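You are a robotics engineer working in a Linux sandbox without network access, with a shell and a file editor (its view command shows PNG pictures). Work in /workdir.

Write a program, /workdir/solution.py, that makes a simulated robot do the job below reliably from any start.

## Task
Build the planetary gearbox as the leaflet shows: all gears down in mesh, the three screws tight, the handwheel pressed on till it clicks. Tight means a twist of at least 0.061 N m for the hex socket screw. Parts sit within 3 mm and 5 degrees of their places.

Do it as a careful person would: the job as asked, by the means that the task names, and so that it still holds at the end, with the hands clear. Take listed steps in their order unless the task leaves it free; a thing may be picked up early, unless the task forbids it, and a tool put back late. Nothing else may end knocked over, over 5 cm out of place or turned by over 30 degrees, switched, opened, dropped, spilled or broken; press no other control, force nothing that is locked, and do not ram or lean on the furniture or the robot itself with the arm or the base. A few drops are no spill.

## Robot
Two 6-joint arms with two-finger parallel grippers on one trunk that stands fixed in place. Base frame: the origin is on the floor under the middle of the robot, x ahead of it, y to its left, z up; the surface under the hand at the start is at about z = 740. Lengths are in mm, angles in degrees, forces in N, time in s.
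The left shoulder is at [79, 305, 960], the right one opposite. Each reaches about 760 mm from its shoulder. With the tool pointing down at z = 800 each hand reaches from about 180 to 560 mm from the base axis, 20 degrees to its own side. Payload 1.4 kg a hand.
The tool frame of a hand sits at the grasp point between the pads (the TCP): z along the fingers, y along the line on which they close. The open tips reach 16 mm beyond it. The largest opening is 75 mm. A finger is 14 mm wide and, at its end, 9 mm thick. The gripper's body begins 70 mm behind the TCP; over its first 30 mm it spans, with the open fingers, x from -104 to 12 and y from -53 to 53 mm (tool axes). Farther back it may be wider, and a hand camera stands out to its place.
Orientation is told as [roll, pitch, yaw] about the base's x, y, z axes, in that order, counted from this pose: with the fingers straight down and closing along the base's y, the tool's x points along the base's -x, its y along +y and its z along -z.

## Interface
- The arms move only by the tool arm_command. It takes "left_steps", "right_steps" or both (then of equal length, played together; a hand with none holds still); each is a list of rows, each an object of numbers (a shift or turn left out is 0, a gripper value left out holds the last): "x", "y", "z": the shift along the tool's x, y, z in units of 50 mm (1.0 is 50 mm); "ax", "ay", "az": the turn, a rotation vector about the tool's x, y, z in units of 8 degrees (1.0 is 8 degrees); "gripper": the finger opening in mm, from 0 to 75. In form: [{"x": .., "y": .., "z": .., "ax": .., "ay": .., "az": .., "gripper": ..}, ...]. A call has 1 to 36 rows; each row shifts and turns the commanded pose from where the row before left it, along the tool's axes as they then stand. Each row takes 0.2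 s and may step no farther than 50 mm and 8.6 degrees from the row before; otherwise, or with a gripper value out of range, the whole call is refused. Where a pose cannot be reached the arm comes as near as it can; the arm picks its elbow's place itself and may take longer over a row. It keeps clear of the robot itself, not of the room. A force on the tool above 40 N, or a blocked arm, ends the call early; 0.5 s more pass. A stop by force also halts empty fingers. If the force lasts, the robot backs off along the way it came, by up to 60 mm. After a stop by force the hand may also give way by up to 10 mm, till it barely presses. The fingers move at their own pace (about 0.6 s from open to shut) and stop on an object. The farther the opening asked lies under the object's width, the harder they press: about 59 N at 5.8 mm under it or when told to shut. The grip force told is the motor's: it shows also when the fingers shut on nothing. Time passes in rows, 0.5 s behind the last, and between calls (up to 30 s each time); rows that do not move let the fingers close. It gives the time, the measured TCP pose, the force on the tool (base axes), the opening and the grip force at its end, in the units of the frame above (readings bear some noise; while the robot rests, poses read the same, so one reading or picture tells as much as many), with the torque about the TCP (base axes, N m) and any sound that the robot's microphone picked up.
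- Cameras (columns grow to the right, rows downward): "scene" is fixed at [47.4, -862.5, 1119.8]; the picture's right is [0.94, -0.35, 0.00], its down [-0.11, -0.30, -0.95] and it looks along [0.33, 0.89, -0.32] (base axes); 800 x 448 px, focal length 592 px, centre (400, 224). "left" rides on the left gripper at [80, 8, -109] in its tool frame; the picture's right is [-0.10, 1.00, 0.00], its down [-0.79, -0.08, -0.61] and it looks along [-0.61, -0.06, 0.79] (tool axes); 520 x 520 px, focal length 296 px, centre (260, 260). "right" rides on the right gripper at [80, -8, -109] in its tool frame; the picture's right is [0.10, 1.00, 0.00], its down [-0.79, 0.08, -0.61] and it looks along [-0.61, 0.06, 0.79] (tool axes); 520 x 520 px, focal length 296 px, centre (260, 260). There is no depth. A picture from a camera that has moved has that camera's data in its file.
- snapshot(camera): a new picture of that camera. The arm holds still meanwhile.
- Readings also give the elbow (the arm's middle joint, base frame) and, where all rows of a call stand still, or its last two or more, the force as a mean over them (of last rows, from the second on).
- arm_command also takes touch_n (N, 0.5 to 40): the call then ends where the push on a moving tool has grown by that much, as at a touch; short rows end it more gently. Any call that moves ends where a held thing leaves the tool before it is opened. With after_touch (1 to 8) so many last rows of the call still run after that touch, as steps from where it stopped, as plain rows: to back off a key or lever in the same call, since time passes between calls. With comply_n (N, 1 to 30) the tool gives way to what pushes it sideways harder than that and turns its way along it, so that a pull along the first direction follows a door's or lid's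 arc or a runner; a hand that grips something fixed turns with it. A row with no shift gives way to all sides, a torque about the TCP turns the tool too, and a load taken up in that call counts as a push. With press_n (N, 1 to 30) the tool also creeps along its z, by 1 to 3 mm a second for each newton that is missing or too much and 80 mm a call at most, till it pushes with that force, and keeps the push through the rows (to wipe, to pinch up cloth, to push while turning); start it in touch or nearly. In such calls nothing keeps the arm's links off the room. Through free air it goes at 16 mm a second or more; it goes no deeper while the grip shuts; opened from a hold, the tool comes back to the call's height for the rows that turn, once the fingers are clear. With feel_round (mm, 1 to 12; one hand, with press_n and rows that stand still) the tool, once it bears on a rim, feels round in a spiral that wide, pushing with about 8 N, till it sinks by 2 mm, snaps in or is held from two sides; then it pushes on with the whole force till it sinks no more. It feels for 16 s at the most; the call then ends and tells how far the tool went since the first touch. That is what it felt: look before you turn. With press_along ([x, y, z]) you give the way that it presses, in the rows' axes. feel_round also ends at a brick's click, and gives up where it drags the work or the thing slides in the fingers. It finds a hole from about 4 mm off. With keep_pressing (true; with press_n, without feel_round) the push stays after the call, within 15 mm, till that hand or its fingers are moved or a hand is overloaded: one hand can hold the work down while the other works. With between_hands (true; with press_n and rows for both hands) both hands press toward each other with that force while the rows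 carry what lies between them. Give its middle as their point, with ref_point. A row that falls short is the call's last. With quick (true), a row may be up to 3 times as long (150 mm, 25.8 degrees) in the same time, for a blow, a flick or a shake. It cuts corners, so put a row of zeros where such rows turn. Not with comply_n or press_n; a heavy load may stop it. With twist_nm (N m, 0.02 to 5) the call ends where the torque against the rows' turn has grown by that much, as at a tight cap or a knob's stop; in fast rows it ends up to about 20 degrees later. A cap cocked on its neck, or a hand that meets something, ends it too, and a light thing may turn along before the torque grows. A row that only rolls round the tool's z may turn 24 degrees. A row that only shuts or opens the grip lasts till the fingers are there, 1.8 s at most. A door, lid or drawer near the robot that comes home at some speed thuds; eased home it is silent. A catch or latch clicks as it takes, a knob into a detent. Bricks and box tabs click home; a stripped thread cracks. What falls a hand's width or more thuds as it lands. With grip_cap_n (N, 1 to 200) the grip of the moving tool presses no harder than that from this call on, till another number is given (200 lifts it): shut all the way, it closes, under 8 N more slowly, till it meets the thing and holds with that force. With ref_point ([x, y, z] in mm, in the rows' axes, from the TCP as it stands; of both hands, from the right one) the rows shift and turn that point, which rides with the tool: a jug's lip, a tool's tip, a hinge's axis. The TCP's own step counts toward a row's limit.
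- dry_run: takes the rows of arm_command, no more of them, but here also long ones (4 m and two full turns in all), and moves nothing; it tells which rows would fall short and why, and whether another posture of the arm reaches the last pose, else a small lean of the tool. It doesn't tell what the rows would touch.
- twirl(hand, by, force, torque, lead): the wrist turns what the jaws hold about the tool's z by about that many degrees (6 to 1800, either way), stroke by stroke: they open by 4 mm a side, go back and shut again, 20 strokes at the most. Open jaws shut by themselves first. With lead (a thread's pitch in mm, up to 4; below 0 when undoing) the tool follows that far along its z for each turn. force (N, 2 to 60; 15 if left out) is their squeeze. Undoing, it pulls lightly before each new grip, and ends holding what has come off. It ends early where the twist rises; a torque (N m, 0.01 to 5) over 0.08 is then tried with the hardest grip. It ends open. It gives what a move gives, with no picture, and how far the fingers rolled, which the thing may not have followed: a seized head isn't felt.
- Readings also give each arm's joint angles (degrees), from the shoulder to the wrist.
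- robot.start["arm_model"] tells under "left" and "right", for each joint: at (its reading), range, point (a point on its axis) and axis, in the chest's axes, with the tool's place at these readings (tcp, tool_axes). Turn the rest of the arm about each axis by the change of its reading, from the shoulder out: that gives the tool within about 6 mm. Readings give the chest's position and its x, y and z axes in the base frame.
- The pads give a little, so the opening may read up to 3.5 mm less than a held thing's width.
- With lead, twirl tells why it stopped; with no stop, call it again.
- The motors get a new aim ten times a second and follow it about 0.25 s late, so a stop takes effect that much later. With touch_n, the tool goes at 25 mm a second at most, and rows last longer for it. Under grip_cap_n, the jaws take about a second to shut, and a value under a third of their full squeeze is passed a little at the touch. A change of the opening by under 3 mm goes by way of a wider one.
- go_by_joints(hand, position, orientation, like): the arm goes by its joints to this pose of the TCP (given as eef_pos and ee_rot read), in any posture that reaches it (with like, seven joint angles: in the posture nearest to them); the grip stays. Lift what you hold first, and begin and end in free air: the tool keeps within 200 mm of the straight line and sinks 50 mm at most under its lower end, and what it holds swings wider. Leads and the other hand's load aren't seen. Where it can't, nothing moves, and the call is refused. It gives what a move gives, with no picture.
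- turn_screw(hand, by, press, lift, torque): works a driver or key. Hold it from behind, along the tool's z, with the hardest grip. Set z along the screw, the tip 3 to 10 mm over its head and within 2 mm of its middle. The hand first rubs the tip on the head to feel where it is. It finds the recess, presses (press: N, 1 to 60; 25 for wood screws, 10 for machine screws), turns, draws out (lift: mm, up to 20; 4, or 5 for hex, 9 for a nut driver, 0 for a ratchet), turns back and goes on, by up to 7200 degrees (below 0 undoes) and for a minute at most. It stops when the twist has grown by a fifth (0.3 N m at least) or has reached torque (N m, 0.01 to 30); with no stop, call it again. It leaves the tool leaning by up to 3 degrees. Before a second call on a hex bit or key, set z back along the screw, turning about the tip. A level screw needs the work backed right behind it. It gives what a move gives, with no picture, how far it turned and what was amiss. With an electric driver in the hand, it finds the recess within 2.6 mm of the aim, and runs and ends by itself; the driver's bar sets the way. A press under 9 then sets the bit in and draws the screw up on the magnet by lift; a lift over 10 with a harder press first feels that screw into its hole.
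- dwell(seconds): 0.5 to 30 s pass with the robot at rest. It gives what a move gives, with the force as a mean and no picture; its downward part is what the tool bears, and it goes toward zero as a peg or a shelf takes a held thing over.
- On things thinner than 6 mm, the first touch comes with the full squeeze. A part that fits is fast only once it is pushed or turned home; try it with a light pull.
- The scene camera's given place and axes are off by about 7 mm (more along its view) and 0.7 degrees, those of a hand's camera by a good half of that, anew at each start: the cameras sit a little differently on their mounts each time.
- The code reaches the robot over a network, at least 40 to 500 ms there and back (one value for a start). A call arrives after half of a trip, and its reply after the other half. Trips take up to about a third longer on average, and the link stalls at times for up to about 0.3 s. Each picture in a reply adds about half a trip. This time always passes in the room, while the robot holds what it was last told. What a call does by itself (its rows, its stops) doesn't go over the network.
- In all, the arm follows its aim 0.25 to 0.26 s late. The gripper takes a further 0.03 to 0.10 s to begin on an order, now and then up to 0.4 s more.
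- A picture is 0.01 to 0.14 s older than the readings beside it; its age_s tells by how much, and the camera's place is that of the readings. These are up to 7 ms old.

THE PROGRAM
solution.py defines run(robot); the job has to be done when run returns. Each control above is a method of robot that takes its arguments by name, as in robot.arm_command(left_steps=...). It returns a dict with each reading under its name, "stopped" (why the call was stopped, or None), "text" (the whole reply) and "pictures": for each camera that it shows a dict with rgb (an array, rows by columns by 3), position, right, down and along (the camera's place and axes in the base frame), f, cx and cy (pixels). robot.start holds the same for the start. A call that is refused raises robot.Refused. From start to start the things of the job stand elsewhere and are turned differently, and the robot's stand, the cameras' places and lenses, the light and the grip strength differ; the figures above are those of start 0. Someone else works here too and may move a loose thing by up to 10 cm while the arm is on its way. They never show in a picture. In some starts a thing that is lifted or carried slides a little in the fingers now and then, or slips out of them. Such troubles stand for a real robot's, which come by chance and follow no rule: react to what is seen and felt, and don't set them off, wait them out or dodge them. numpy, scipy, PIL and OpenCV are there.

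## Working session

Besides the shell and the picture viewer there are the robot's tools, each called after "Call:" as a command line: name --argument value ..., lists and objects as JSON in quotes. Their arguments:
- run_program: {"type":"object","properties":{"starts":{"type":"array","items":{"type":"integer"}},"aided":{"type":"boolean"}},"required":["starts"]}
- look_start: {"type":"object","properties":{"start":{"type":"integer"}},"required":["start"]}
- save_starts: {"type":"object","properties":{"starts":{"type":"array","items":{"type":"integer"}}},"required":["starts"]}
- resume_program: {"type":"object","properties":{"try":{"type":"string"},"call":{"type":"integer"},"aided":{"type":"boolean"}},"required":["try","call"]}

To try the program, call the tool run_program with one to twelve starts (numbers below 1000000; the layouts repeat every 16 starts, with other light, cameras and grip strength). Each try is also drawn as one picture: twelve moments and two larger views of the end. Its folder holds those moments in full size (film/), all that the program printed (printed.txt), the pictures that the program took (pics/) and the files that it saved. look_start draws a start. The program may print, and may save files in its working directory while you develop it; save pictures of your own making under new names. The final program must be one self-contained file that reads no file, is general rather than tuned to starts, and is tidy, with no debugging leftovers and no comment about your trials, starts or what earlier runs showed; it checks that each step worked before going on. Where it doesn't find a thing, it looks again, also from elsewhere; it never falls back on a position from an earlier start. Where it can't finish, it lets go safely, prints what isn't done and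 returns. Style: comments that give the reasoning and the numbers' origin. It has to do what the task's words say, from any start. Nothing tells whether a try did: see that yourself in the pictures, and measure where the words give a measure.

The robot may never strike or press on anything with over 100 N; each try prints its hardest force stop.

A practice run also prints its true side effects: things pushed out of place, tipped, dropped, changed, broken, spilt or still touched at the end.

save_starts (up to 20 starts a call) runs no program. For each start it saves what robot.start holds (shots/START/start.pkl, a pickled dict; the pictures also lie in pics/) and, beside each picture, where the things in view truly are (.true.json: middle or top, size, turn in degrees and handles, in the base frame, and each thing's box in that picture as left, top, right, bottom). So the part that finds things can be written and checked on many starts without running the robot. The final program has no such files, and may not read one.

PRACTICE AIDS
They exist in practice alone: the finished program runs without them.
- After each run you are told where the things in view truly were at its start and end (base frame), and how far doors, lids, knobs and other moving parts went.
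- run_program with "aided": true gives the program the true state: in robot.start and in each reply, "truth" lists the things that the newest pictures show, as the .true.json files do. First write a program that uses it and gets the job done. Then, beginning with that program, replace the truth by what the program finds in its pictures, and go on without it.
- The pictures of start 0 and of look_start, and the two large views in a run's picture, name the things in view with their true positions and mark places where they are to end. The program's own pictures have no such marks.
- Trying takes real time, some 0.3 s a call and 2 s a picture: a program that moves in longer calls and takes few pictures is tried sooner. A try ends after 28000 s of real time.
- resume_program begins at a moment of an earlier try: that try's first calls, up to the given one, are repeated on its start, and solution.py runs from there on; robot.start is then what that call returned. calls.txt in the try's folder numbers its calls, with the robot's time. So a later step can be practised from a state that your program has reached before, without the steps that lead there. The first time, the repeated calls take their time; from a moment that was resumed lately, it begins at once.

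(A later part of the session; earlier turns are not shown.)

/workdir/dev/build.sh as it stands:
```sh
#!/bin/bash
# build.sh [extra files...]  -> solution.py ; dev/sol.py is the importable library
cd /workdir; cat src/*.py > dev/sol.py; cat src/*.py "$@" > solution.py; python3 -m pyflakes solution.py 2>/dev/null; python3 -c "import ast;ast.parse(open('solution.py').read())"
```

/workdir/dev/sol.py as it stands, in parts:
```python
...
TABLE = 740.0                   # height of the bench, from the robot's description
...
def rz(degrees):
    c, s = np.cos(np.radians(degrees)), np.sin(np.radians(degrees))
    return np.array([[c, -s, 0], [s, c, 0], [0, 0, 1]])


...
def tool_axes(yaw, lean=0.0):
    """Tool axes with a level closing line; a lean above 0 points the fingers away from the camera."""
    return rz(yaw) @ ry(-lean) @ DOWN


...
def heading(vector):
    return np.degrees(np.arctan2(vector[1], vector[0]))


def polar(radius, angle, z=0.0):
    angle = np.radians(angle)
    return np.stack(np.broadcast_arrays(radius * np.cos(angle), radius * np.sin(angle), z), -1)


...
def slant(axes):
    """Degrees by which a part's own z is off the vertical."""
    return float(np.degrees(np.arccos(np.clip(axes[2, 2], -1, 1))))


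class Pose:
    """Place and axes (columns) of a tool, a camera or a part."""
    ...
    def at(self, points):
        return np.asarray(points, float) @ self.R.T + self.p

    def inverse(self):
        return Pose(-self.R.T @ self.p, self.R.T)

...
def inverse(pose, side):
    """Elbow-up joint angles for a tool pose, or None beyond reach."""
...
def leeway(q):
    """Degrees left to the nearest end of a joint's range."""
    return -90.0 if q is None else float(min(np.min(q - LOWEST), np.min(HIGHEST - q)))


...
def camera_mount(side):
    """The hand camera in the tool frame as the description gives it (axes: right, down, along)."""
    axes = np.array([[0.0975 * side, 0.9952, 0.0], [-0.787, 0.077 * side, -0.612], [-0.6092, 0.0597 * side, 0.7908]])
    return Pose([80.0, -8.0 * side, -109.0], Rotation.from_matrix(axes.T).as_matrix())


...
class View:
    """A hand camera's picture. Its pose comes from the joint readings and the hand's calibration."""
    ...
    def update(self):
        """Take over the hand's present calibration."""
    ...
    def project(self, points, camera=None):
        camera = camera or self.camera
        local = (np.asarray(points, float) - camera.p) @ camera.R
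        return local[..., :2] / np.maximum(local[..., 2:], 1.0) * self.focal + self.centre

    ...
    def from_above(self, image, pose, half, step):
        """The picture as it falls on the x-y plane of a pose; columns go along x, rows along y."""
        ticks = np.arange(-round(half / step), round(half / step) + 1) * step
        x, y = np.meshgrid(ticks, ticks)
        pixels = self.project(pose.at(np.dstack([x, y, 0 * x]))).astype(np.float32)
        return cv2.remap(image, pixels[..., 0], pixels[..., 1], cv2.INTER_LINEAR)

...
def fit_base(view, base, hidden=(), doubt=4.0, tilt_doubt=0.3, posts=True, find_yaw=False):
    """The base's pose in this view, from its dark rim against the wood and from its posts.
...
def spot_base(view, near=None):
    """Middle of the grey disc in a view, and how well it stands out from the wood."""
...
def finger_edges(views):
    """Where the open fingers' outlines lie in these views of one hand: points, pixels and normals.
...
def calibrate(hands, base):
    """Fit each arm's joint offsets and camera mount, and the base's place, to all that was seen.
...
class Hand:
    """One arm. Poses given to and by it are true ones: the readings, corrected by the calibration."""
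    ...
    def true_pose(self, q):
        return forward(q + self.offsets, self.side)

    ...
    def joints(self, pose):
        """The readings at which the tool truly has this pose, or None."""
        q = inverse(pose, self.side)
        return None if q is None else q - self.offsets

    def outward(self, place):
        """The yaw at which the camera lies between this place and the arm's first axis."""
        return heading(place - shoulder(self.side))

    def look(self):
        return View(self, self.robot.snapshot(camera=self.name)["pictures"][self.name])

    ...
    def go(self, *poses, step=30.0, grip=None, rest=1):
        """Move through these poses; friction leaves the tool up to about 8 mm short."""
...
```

View /workdir/view/a.png

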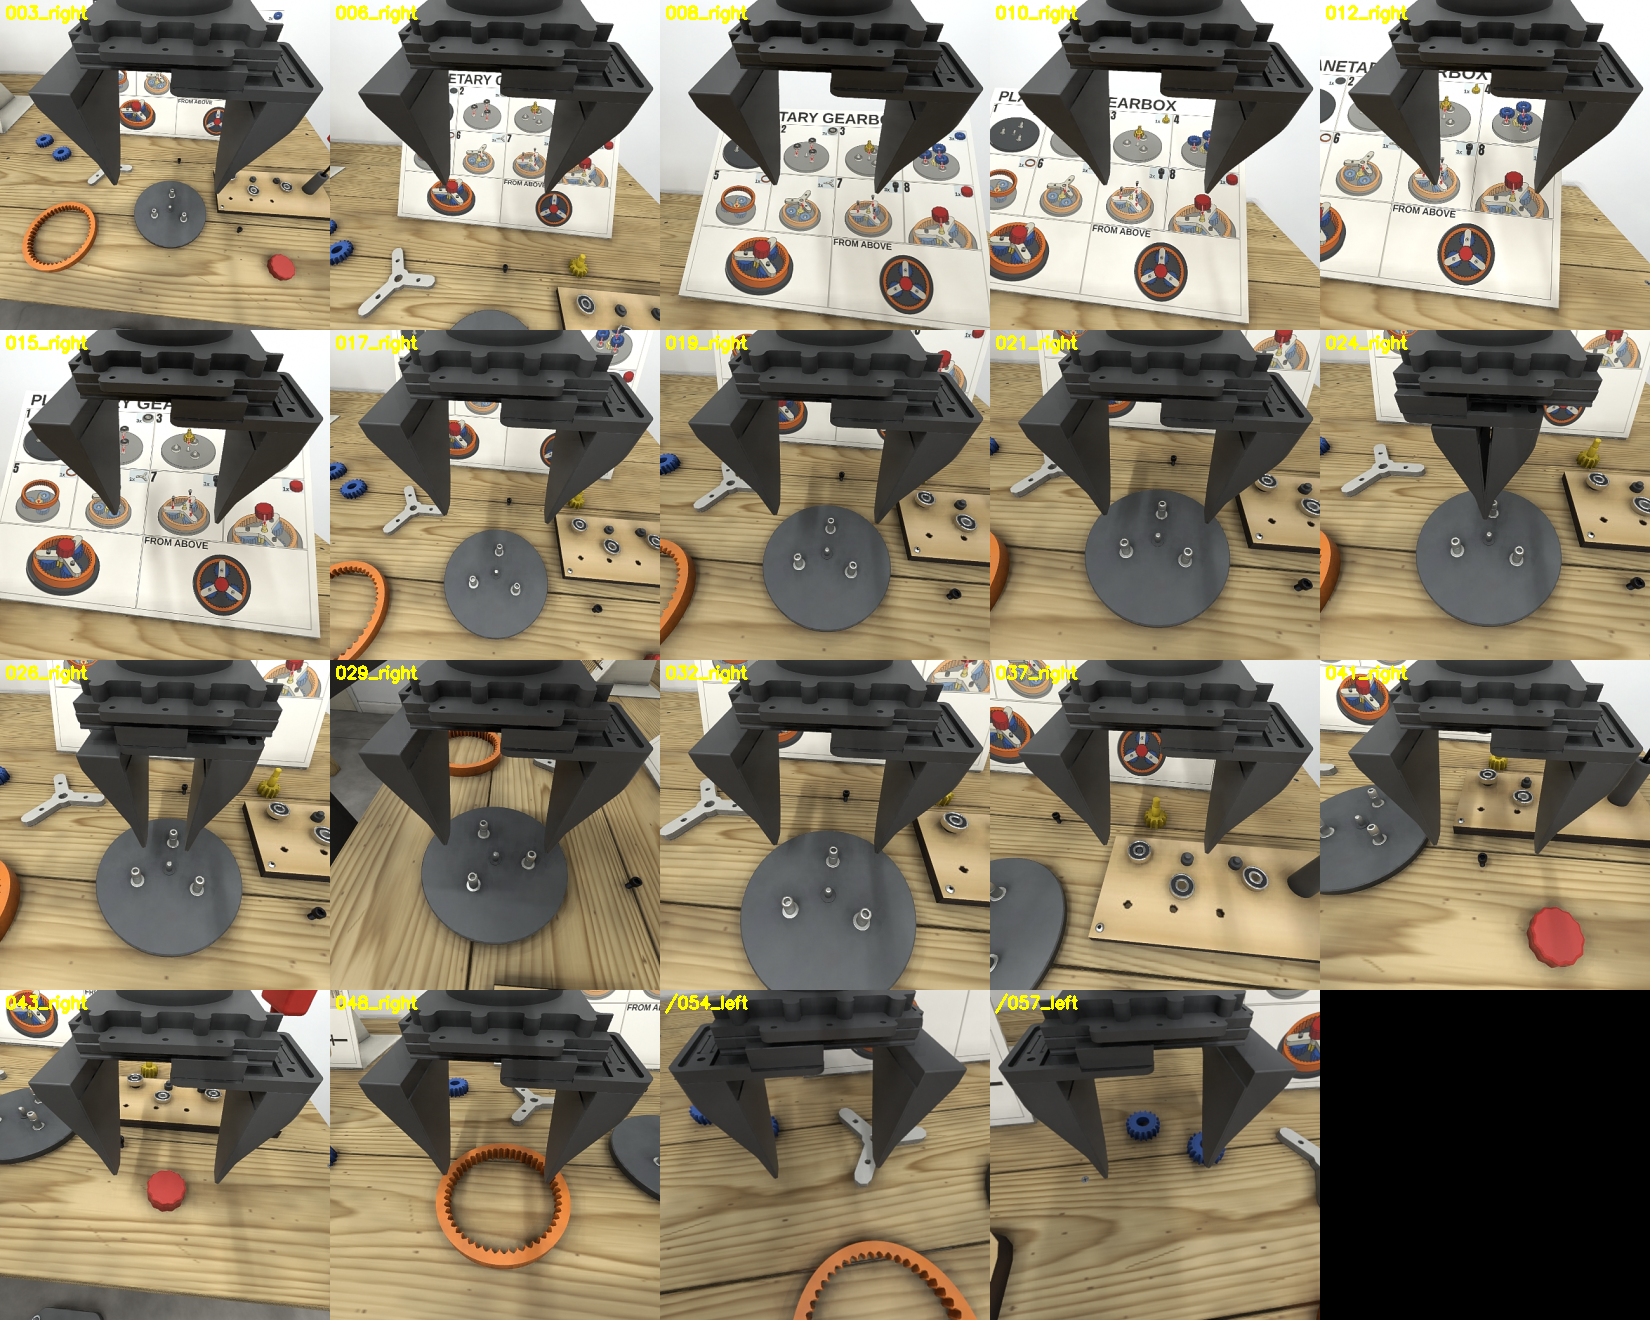

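```bash
cd /workdir && cat > src/60_job.py <<'E'

# ---------------------------------------------------------------- the job

class Job:
    def __init__(self, robot):
        self.robot = robot
        self.hands = [Hand(robot, "right"), Hand(robot, "left")]
        self.views = []                 # the wide pictures in which parts are looked for
        self.base = None

    def park(self, hand):
        hand.go(Pose([270, -380 * hand.side, 950], tool_axes(0)), step=45, rest=0)

    def first_look(self, hand):
        """Wide pictures from the bench's near edge, where nothing tall stands; they also show the fingers."""
        views = [View(hand, self.robot.start["pictures"][hand.name])]
        for x, y, yaw in ((265, 380, -10), (265, 260, 0), (275, 140, 15)):
            hand.go(Pose([x, -y * hand.side, 935], tool_axes(yaw * hand.side)), step=45, rest=2)
            views.append(hand.look())
        hand.fingers = views[0], finger_edges(views)
        calibrate([hand], Pose([0, 0, TABLE]))
        for view in views:
            view.update()
        self.views += views
        return views

    def sight_base(self, view, near=None):
        """Add a view of the base to its hand's calibration, if it shows well."""
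        base, score = spot_base(view, near)
        if score < 0.45:
            return False
        base = fit_base(view, base, doubt=10, tilt_doubt=3, find_yaw=True)
        if base is None or base.posts_seen < 2 or base.rim_points < 45:
            return False
        view.hand.sightings.append((view.q, view.camera.inverse() @ base))
        self.base = calibrate([hand for hand in self.hands if hand.sightings], self.base or
                              Pose([*base.p[:2], TABLE], rz(base.yaw)))
        return True

    def study_base(self, hand):
        """Look at the base from several sides and heights, which tells the arm's joint offsets apart."""
        for swing, ahead, height, lean in ((0, 20, 170, 0), (-50, 40, 130, 0), (-85, 30, 90, 0), (0, 45, 90, 0),
                                           (50, 40, 130, 0), (85, 30, 90, 0), (0, -20, 150, 20)):
            yaw = hand.outward(self.base.p) + swing
            place = self.base.p + polar(ahead, yaw, height)
            while leeway(hand.joints(Pose(place, tool_axes(yaw, lean)))) < 6:
                # Too far for this arm: look from nearer its shoulder, with the tool leaning a little.
                place = place - polar(10, hand.outward(place))
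                lean = min(lean + 1.5, 25)
                yaw = heading(self.base.p - place + polar(110, yaw))
            hand.go(Pose(place, tool_axes(yaw, lean)), rest=2)
            view = hand.look()
            ok = self.sight_base(view, self.base.p)
            note("base", hand.name, swing, place, ok, hand.offsets, self.base.p, self.base.yaw)
            self.views.append(view)

    def survey(self):
        for hand in self.hands:
            for view in self.first_look(hand)[::-1]:
                view.update()
                if self.sight_base(view):
                    break
            if self.base is not None:
                self.study_base(hand)
            self.park(hand)
        for view in self.views:
            view.update()
E
cat > dev/dbg.py <<'E'

# ---- development only
import pickle, time
np.set_printoptions(suppress=True, linewidth=200, precision=2)
_log = open("log.txt", "a")
def note(*a):
    print(*[f"{x:.2f}" if isinstance(x, (float, np.floating)) else x for x in a], file=_log, flush=True)
def keep(name, obj):
    pickle.dump(obj, open(name + ".pkl", "wb"))
def freeze(job):
    """Picklable state of a job."""
    return dict(base=(job.base.p, job.base.R), hands=[dict(name=h.name, offsets=h.offsets, mount=(h.mount.p, h.mount.R),
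        fingers=h.fingers[1], sightings=[(q, s.p, s.R) for q, s in h.sightings]) for h in job.hands])
def frozen_view(v):
    return dict(hand=v.hand.name, rgb=v.rgb.astype(np.uint8), q=v.q, opening=v.opening, focal=v.focal, centre=v.centre)
E
cat > dev/r1.py <<'E'
def run(robot):
    job = Job(robot); t=time.process_time()
    job.survey()
    keep("survey", dict(state=freeze(job), views=[frozen_view(v) for v in job.views], truth=robot.start.get("truth")))
    for h in job.hands:
        e=[(h.true_pose(q)@h.mount@s) for q,s in h.sightings]
        print(h.name, len(e), h.offsets, h.mount.p-camera_mount(h.side).p, 'res', np.std([p.p for p in e],0), np.round(np.mean([slant(p.R) for p in e]),2))
    print(job.base.p, job.base.yaw, 'cpu', time.process_time()-t, 't', job.hands[1].reply['time_s'])
E
cat >> dev/build.sh <<'E'
cat dev/dbg.py | sed 's/open("log.txt", "a")/__import__("sys").stdout/' >> dev/sol.py
E
dev/build.sh dev/dbg.py dev/r1.py; cd dev; cat > t2.py <<'E'
from sol import *
import glob
class FR:
    def __init__(s,r): s.start=r
for f in sorted(glob.glob('/workdir/runs/006_start*/log.pkl')):
    L=pickle.load(open(f,'rb'));o=f[-10:-8]
    for n in('right','left'):
        V=[View(Hand(FR(l['r']),n),l['pic']) for l in L if l['h']==n and l['r'][n+'_opening']>70]
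        h=V[0].hand;t=time.time();h.fingers=V[0],finger_edges(V);calibrate([h],Pose([0,0,740]))
        P,E,N=h.fingers[1];r=np.sum((V[0].project(P,h.mount)-E)*N,1)
        o+=f" {len(V)} {len(P)} {h.mount.p-camera_mount(h.side).p} {np.median(abs(r)):.2f} {np.mean(abs(r)>.7):.2f} {time.time()-t:.1f}s"
    print(o)
E
python3 t2.py
```

```text
16 4 68 [ 4.22  4.41 -6.17] 0.09 0.00 0.3s 4 68 [-0.64 -1.26 -4.36] 0.07 0.00 0.3s
17 4 68 [-1.36  2.23  3.91] 0.09 0.00 0.3s 4 68 [-1.31 -2.69  2.88] 0.06 0.00 0.3s
18 4 68 [ 1.42 -0.86 -1.82] 0.10 0.00 0.2s 4 68 [-1.09  1.36 -0.34] 0.10 0.00 0.2s
19 4 68 [-6.01  5.58  5.78] 0.09 0.00 0.3s 4 68 [0.95 1.76 2.07] 0.10 0.00 0.3s
20 4 67 [-0.65 -2.21 -1.14] 0.07 0.00 0.3s 4 68 [-0.07  3.67  2.07] 0.07 0.00 0.3s
21 4 68 [-2.47  2.26  5.17] 0.10 0.00 0.3s 4 68 [-1.15 -3.25  9.44] 0.10 0.00 0.3s
22 4 68 [-4.39 -1.05  2.26] 0.09 0.00 0.3s 4 68 [-1.77  2.99  2.47] 0.07 0.00 0.2s
23 4 67 [-5.95  1.52  1.67] 0.11 0.03 0.3s 4 68 [-0.48  2.15  2.35] 0.09 0.00 0.3s
24 4 68 [ 5.32  2.76 -8.1 ] 0.09 0.00 0.3s 4 68 [1.38 5.05 0.22] 0.07 0.00 0.3s
25 4 68 [ 3.8   2.73 -2.68] 0.09 0.00 0.3s 4 68 [ 1.42 -0.34 -6.03] 0.12 0.03 0.3s
27 4 68 [ 3.23 -1.24 -3.17] 0.09 0.00 0.2s 4 68 [-5.38  1.11  3.87] 0.10 0.00 0.3s
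28 4 68 [6.07 1.5  2.68] 0.08 0.00 0.3s 4 68 [ 4.9  -1.64 -0.68] 0.08 0.00 0.3s
```

Call:
run_program --starts '[25,12,8,0]' --aided true

```text
start 25: the program ran to its end; ended at 78 s after 42 calls; force stops 0; side effects: none; picture: runs/008_start25/film.png
truly, at the start (base frame, mm): gearbox base middle [436.0, -134.0, 754.0], turned 178.0 degrees; ball bearing middle [535.0, -244.0, 761.0], turned -90.0 degrees; planet gear middle [561.0, 264.0, 747.0], turned -13.0 degrees; ball bearing middle [516.0, -293.0, 755.0], turned -74.0 degrees; planet gear middle [543.0, 133.0, 747.0], turned 17.0 degrees; ball bearing middle [500.0, -336.0, 755.0], turned -103.0 degrees; planet gear middle [434.0, 167.0, 747.0], turned 53.0 degrees; sun gear middle [387.0, -312.0, 759.0], turned 12.0 degrees; ring gear middle [447.0, 21.0, 747.0], turned 83.0 degrees; three-armed keeper middle [604.0, -146.0, 744.0], turned -83.0 degrees; hex socket screw middle [536.0, -5.0, 747.0], turned 78.0 degrees; hex socket screw middle [591.0, 26.0, 747.0], turned -95.0 degrees; hex socket screw middle [422.0, -247.0, 747.0], turned 164.0 degrees; handwheel middle [693.0, -379.0, 748.0], turned 155.0 degrees; tee handle hex key middle [520.0, -391.0, 813.0], turned 0.0 degrees; model plinth middle [471.0, 412.0, 749.0], turned -90.0 degrees
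truly, at the end (base frame, mm): gearbox base middle [436.0, -134.0, 754.0], turned 178.0 degrees; ball bearing middle [535.0, -244.0, 761.0], turned -90.0 degrees; planet gear middle [561.0, 264.0, 747.0], turned -13.0 degrees; ball bearing middle [516.0, -293.0, 755.0], turned -74.0 degrees; planet gear middle [543.0, 133.0, 747.0], turned 17.0 degrees; ball bearing middle [500.0, -336.0, 755.0], turned -103.0 degrees; planet gear middle [434.0, 167.0, 747.0], turned 53.0 degrees; sun gear middle [387.0, -312.0, 759.0], turned 12.0 degrees; ring gear middle [447.0, 21.0, 747.0], turned 83.0 degrees; three-armed keeper middle [604.0, -146.0, 744.0], turned -83.0 degrees; hex socket screw middle [536.0, -5.0, 747.0], turned 78.0 degrees; hex socket screw middle [591.0, 26.0, 747.0], turned -95.0 degrees; hex socket screw middle [422.0, -247.0, 747.0], turned 164.0 degrees; handwheel middle [693.0, -379.0, 748.0], turned 155.0 degrees; tee handle hex key middle [520.0, -391.0, 813.0], turned 0.0 degrees; model plinth middle [471.0, 412.0, 749.0], turned -90.0 degrees
right 8 [-2.41 -0.42  1.07  0.78  1.24 -7.32] [ 3.65  2.28 -2.57] res [0.7  1.15 0.94] 0.36
left 7 [ 2.47  0.61 -0.5  -4.61 -1.08 -2.25] [ 2.13 -0.35 -5.38] res [0.67 0.97 0.58] 0.27
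[ 435.19 -158.02  740.  ] 25.06428882613838 cpu 30.315400992 t 77.6

start 12: the program ran to its end; ended at 51 s after 28 calls; force stops 0; side effects: none; picture: runs/008_start12/film.png
truly, at the start (base frame, mm): gearbox base middle [431.0, 49.0, 754.0], turned -88.0 degrees; ball bearing middle [521.0, -92.0, 759.0], turned -86.0 degrees; planet gear middle [580.0, 238.0, 747.0], turned -21.0 degrees; ball bearing middle [518.0, -144.0, 755.0], turned -84.0 degrees; planet gear middle [545.0, 327.0, 747.0], turned 138.0 degrees; ball bearing middle [515.0, -197.0, 755.0], turned -90.0 degrees; planet gear middle [593.0, -2.0, 747.0], turned 107.0 degrees; sun gear middle [453.0, 185.0, 759.0], turned 65.0 degrees; ring gear middle [425.0, 328.0, 747.0], turned -155.0 degrees; three-armed keeper middle [567.0, 115.0, 744.0], turned -30.0 degrees; hex socket screw middle [440.0, -148.0, 747.0], turned 146.0 degrees; hex socket screw middle [536.0, 4.0, 747.0], turned -32.0 degrees; hex socket screw middle [451.0, -186.0, 747.0], turned -147.0 degrees; handwheel middle [359.0, -124.0, 748.0], turned -49.0 degrees; tee handle hex key middle [520.0, -241.0, 813.0], turned 0.0 degrees; planetary gearbox leaflet middle [744.0, 76.0, 873.0], turned -89.0 degrees
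truly, at the end (base frame, mm): gearbox base middle [431.0, 49.0, 754.0], turned -88.0 degrees; ball bearing middle [521.0, -92.0, 759.0], turned -86.0 degrees; planet gear middle [580.0, 238.0, 747.0], turned -21.0 degrees; ball bearing middle [518.0, -144.0, 755.0], turned -84.0 degrees; planet gear middle [545.0, 327.0, 747.0], turned 138.0 degrees; ball bearing middle [515.0, -197.0, 755.0], turned -90.0 degrees; planet gear middle [593.0, -2.0, 747.0], turned 107.0 degrees; sun gear middle [453.0, 185.0, 759.0], turned 65.0 degrees; ring gear middle [425.0, 328.0, 747.0], turned -155.0 degrees; three-armed keeper middle [567.0, 115.0, 744.0], turned -30.0 degrees; hex socket screw middle [440.0, -148.0, 747.0], turned 146.0 degrees; hex socket screw middle [536.0, 4.0, 747.0], turned -32.0 degrees; hex socket screw middle [451.0, -186.0, 747.0], turned -147.0 degrees; handwheel middle [359.0, -124.0, 748.0], turned -49.0 degrees; model plinth middle [471.0, 562.0, 749.0], turned -90.0 degrees
  ret = _var(a, axis=axis, dtype=dtype, out=out, ddof=ddof,
  arrmean = um.true_divide(arrmean, div, out=arrmean,
  ret = ret.dtype.type(ret / rcount)
  return _methods._mean(a, axis=axis, dtype=dtype,
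  ret = ret.dtype.type(ret / rcount)
right 0 [0. 0. 0. 0. 0. 0.] [ 4.9   3.77 -8.6 ] res nan nan
left 8 [-0.08  0.1   0.49  0.35  0.07 -0.78] [-1.59  2.18 -1.83] res [0.81 0.87 0.57] 0.38
[426.82  48.99 740.  ] 1.7296650442996986 cpu 7.335643919999999 t 50.7

start 8: the program ran to its end; ended at 81 s after 42 calls; force stops 0; side effects: none; picture: runs/008_start8/film.png
truly, at the start (base frame, mm): gearbox base middle [245.0, -238.0, 754.0], turned -95.0 degrees; ball bearing middle [370.0, -251.0, 758.0], turned -85.0 degrees; planet gear middle [308.0, 165.0, 747.0], turned -65.0 degrees; ball bearing middle [346.0, -318.0, 755.0], turned -78.0 degrees; planet gear middle [272.0, 252.0, 747.0], turned 10.0 degrees; ball bearing middle [385.0, -336.0, 761.0], turned -90.0 degrees; planet gear middle [475.0, 100.0, 747.0], turned 141.0 degrees; sun gear middle [434.0, -316.0, 759.0], turned -42.0 degrees; ring gear middle [256.0, 20.0, 747.0], turned -77.0 degrees; three-armed keeper middle [443.0, -18.0, 744.0], turned -24.0 degrees; hex socket screw middle [467.0, -214.0, 747.0], turned 50.0 degrees; hex socket screw middle [311.0, -80.0, 747.0], turned -19.0 degrees; hex socket screw middle [450.0, -166.0, 747.0], turned -168.0 degrees; handwheel middle [202.0, -366.0, 748.0], turned -29.0 degrees; tee handle hex key middle [370.0, -391.0, 813.0], turned 0.0 degrees; planetary gearbox leaflet middle [626.0, -64.0, 873.0], turned -91.0 degrees
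truly, at the end (base frame, mm): gearbox base middle [245.0, -238.0, 754.0], turned -95.0 degrees; ball bearing middle [370.0, -251.0, 758.0], turned -85.0 degrees; planet gear middle [308.0, 165.0, 747.0], turned -65.0 degrees; ball bearing middle [346.0, -318.0, 755.0], turned -78.0 degrees; planet gear middle [272.0, 252.0, 747.0], turned 10.0 degrees; ball bearing middle [385.0, -336.0, 761.0], turned -90.0 degrees; planet gear middle [475.0, 100.0, 747.0], turned 141.0 degrees; sun gear middle [434.0, -316.0, 759.0], turned -42.0 degrees; ring gear middle [256.0, 20.0, 747.0], turned -77.0 degrees; three-armed keeper middle [443.0, -18.0, 744.0], turned -24.0 degrees; hex socket screw middle [467.0, -214.0, 747.0], turned 50.0 degrees; hex socket screw middle [311.0, -80.0, 747.0], turned -19.0 degrees; hex socket screw middle [450.0, -166.0, 747.0], turned -168.0 degrees; handwheel middle [202.0, -366.0, 748.0], turned -29.0 degrees; tee handle hex key middle [370.0, -391.0, 813.0], turned 0.0 degrees; model plinth middle [321.0, 412.0, 749.0], turned -90.0 degrees
right 5 [-1.6  -0.13  0.16  0.49  1.01 -0.31] [-3.21  0.64  7.03] res [0.65 0.36 0.96] 0.29
left 6 [-0.12  0.77  1.29 -2.58 -1.15 -3.23] [-0.4   0.71  0.72] res [1.47 0.88 1.84] 0.64
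[ 243.55 -246.01  740.  ] 114.80047560307264 cpu 19.987597146000002 t 81.2

start 0: the program ran to its end; ended at 88 s after 42 calls; force stops 0; side effects: none; picture: runs/008_start0/film.png
truly, at the start (base frame, mm): gearbox base middle [278.0, -87.0, 754.0], turned -42.0 degrees; ball bearing middle [435.0, -194.0, 761.0], turned -90.0 degrees; planet gear middle [556.0, 236.0, 747.0], turned 148.0 degrees; ball bearing middle [412.0, -239.0, 755.0], turned -126.0 degrees; planet gear middle [356.0, 292.0, 747.0], turned -170.0 degrees; ball bearing middle [410.0, -290.0, 755.0], turned -114.0 degrees; planet gear middle [422.0, -78.0, 747.0], turned 123.0 degrees; sun gear middle [510.0, -401.0, 759.0], turned 83.0 degrees; ring gear middle [319.0, 171.0, 747.0], turned -108.0 degrees; three-armed keeper middle [482.0, 54.0, 744.0], turned -51.0 degrees; hex socket screw middle [454.0, -136.0, 747.0], turned 66.0 degrees; hex socket screw middle [467.0, 129.0, 747.0], turned -154.0 degrees; hex socket screw middle [326.0, -407.0, 747.0], turned 27.0 degrees; handwheel middle [310.0, -266.0, 748.0], turned 153.0 degrees; tee handle hex key middle [420.0, -341.0, 813.0], turned 0.0 degrees; model plinth middle [371.0, 462.0, 749.0], turned -90.0 degrees
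truly, at the end (base frame, mm): gearbox base middle [278.0, -87.0, 754.0], turned -42.0 degrees; ball bearing middle [435.0, -194.0, 761.0], turned -90.0 degrees; ball bearing middle [412.0, -239.0, 755.0], turned -126.0 degrees; planet gear middle [356.0, 292.0, 747.0], turned -170.0 degrees; ball bearing middle [410.0, -290.0, 755.0], turned -114.0 degrees; planet gear middle [422.0, -78.0, 747.0], turned 123.0 degrees; sun gear middle [510.0, -401.0, 759.0], turned 83.0 degrees; ring gear middle [319.0, 171.0, 747.0], turned -108.0 degrees; three-armed keeper middle [482.0, 54.0, 744.0], turned -51.0 degrees; hex socket screw middle [454.0, -136.0, 747.0], turned 66.0 degrees; hex socket screw middle [326.0, -407.0, 747.0], turned 27.0 degrees; handwheel middle [310.0, -266.0, 748.0], turned 153.0 degrees; tee handle hex key middle [420.0, -341.0, 813.0], turned 0.0 degrees; model plinth middle [371.0, 462.0, 749.0], turned -90.0 degrees; shoulder rib middle [287.0, 709.0, 776.0], turned -90.0 degrees; belly rib middle [399.0, 711.0, 785.0], turned -90.0 degrees
right 8 [-1.84 -0.41  1.59  2.79  0.58  3.4 ] [ 3.3   4.14 -2.34] res [0.96 0.69 0.78] 0.29
left 8 [ 2.68 -0.11  0.34 -1.03  2.74  0.16] [ 5.44 -0.06  2.68] res [1.   0.71 0.99] 0.39
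[267.29 -91.22 740.  ] 45.9050374695848 cpu 35.141118249 t 87.9
```

```bash
cd /workdir/dev && cat > t3.py <<'E'
from sol import *
ims=[]
for s in (0,3,6,9):
    r=pickle.load(open(f'/workdir/shots/{s}/start.pkl','rb'))
    class FR: start=r
    h=Hand(FR,'right');p=r['pictures']['scene'];T=h.pose
    R=np.array([p[k] for k in('right','down','along')]).T
    # plane y=0 of the tool; x from -130..130, z from 40..-260 ; 2px/mm
    x,z=np.meshgrid(np.arange(-140,130,.6),np.arange(-260,40,.6))
    P=T.at(np.dstack([x,0*x,z]));L=(P-p['position'])@R;uv=(L[...,:2]/L[...,2:]*p['f']+[p['cx']-.5,p['cy']-.5]).astype(np.float32)
    im=cv2.remap(np.ascontiguousarray(p['rgb'][...,::-1]),uv[...,0],uv[...,1],cv2.INTER_CUBIC)
    im=np.clip(255*(im/255.)**.6,0,255).astype(np.uint8)
    for xx in range(-120,130,40): cv2.line(im,(int((xx+140)/.6),0),(int((xx+140)/.6),499),(0,255,255) if xx else (0,0,255),1)
    for zz in range(-240,40,40): cv2.line(im,(0,int((zz+260)/.6)),(449,int((zz+260)/.6)),(0,255,255) if zz else (0,0,255),1)
    ims.append(im);print(p['position'])
cv2.imwrite('/workdir/view/a.png',np.hstack(ims))
E
python3 t3.py
```

```text
[  47.4 -862.5 1119.8]
[ 135.  -263.  1791.5]
[ 135.1  642.2 1400.9]
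[ 100.7 -812.  1201.8]
```

View /workdir/view/a.png

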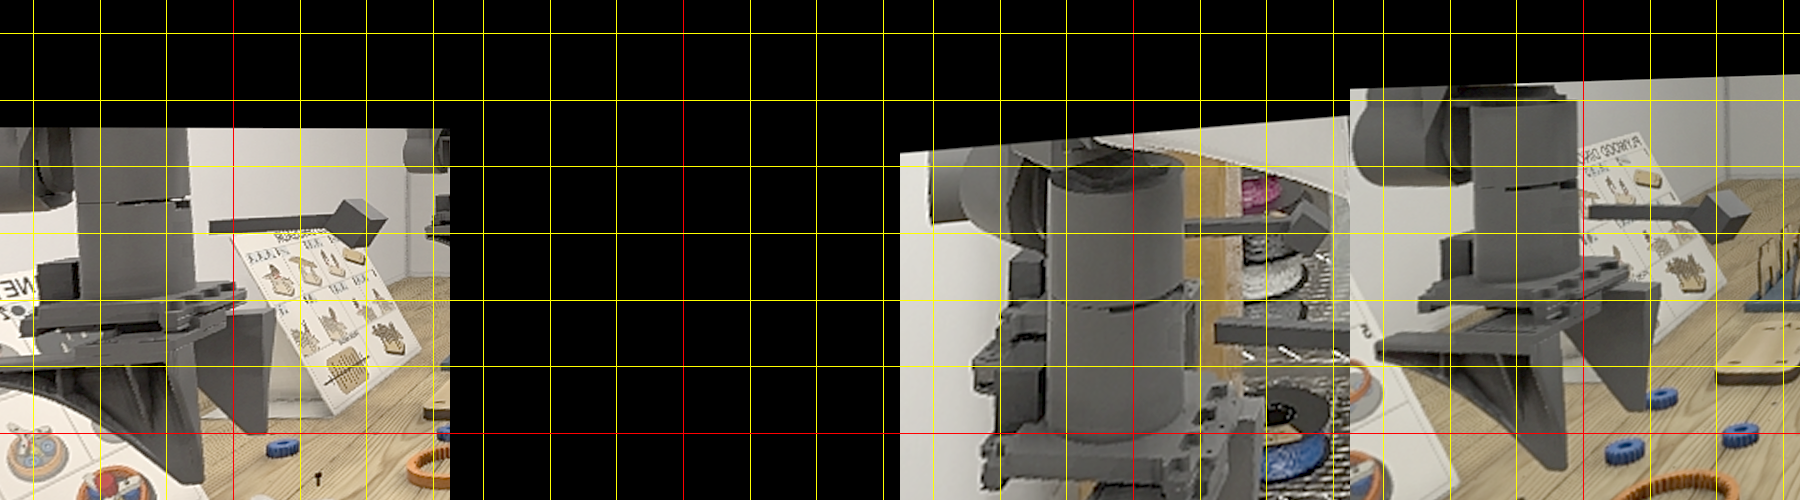

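```bash
cd /workdir
cd dev && cat > t4.py <<'E'
from sol import *
import glob
class FR:
    def __init__(s,r): s.start=r
from collections import defaultdict
D=defaultdict(list);ims=[]
for f in sorted(glob.glob('/workdir/runs/006_start*/log.pkl')):
    L=pickle.load(open(f,'rb'));o=f[-10:-8]
    for l in L:
        v=View(Hand(FR(l['r']),l['h']),l['pic'])
        m=cv2.erode(1-v.free,np.ones((15,15),np.uint8))>0
        g=np.median(v.rgb[m],0);w=np.median(v.rgb[:300][v.free[:300]>0],0)
        D['grip'].append(np.r_[g[0]/g[1],g[2]/g[1],g[1]]);D['wood'].append(np.r_[w[0]/w[1],w[2]/w[1],w[1]]);w=w/g;D['wood/grip'].append(np.r_[w[0]/w[1],w[2]/w[1],w[1]])
        if o in('16','21','24'): o2=D['grip'][-1];print(o,l['h'][0],o2,D['wood'][-1],end=' | ') if len(D['grip'])%4==0 else 0
    if o in('16','21','24'):print()
for k in D: print(k,np.percentile(D[k],[0,5,50,95,100],axis=0).T)
print(L[3]['truth'][0])
E
python3 t4.py
```

```text
16 r [  1.07   0.86 101.  ] [  1.19   0.75 150.  ] | 16 r [  1.02   0.93 103.  ] [  1.17   0.72 156.  ] | 16 l [ 1.03  0.94 88.  ] [  1.19   0.71 144.  ] | 16 l [ 1.02  0.94 80.  ] [  1.16   0.7  158.  ] | 
21 r [ 0.99  0.99 68.  ] [  1.14   0.76 140.  ] | 21 r [ 0.98  1.02 65.  ] [  1.13   0.76 143.  ] | 21 l [ 1.05  1.02 65.  ] [  1.19   0.77 129.  ] | 21 l [ 1.03  0.98 62.  ] [  1.17   0.76 143.  ] | 
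24 r [ 0.99  0.95 77.  ] [  1.14   0.75 114.  ] | 24 r [ 0.99  1.01 79.  ] [  1.11   0.75 129.  ] | 24 l [ 0.98  0.93 83.  ] [  1.13   0.74 129.  ] | 24 l [ 0.97  1.   62.  ] [  1.1    0.75 137.  ] | 
grip [[  0.95   0.98   1.03   1.09   1.2 ]
 [  0.83   0.87   0.97   1.04   1.07]
 [ 44.    51.    66.    89.35 115.  ]]
wood [[  1.04   1.06   1.16   1.21   1.25]
 [  0.67   0.69   0.75   0.89   0.98]
 [ 87.    98.   133.5  163.   185.  ]]
wood/grip [[0.9  1.02 1.13 1.16 1.18]
 [0.72 0.73 0.77 0.94 1.01]
 [1.04 1.37 1.99 2.62 2.94]]
{'name': 'gearbox base', 'centre': [431.0, 49.0, 754.0], 'size': [132.0, 132.0, 28.0], 'yaw': -88.0, 'tilt': 0, 'foot_top_z': [740.0, 768.0]}
```

```bash
cd /workdir/dev && cat > off.py <<'E'
from sol import *
import glob,sys
class FR:
    def __init__(s,r): s.start=r
R0=pickle.load(open('/workdir/shots/0/start.pkl','rb'))
def thaw(state):
    H={}
    for d in state['hands']:
        h=Hand(FR(R0),d['name']);h.offsets=d['offsets'];h.mount=Pose(*d['mount']);H[h.name]=h
    return H
def mkview(H,d):
    v=View.__new__(View);v.hand=H[d['hand']];v.rgb=d['rgb'].astype(np.float32);v.q=d['q'];v.opening=d['opening'];v.focal=d['focal'];v.centre=d['centre'];v.size=np.array([520,520])
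    if 'offsets' in d: v.hand.offsets=d['offsets'];v.hand.mount=Pose(*d['mount'])
    v.update();return v
def load(path):
    S=pickle.load(open(path,'rb'));H=thaw(S['state']);return S,H,[mkview(H,d) for d in S['views']]
def u8(im): return np.ascontiguousarray(np.clip(im,0,255).astype(np.uint8)[...,::-1])
def show(ims,cols,size=None,out='/workdir/view/a.png'):
    ims=[cv2.resize(i,(size,size),interpolation=cv2.INTER_CUBIC if size>i.shape[0] else cv2.INTER_AREA) if size else i for i in ims]
    ims=[np.dstack([i]*3) if i.ndim==2 else i for i in ims]
    while len(ims)%cols: ims.append(0*ims[0])
    cv2.imwrite(out,np.vstack([np.hstack(ims[i:i+cols]) for i in range(0,len(ims),cols)]))
def top(im): return np.ascontiguousarray(im.transpose(1,0,2)[::-1,::-1] if im.ndim==3 else im.T[::-1,::-1])
E
cat > t5.py <<'E'
from off import *
ims=[]
for s,key in((0,(420,-341)),(8,(370,-391))):
    S,H,V=load(f'/workdir/runs/008_start{s}/survey.pkl')
    for i in (1,2):
        v=V[i];im=top(u8(v.from_above(v.rgb,Pose([key[0],key[1]+70,752]),140,.6)))
        for k in range(-100,101,50):
            a=int((140+k)/.6);cv2.line(im,(a,0),(a,12),(0,0,255),1);cv2.line(im,(0,a),(12,a),(0,0,255),1)
        ims.append(im)
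show(ims,4)
E
python3 t5.py
```

```text
(no output)
```

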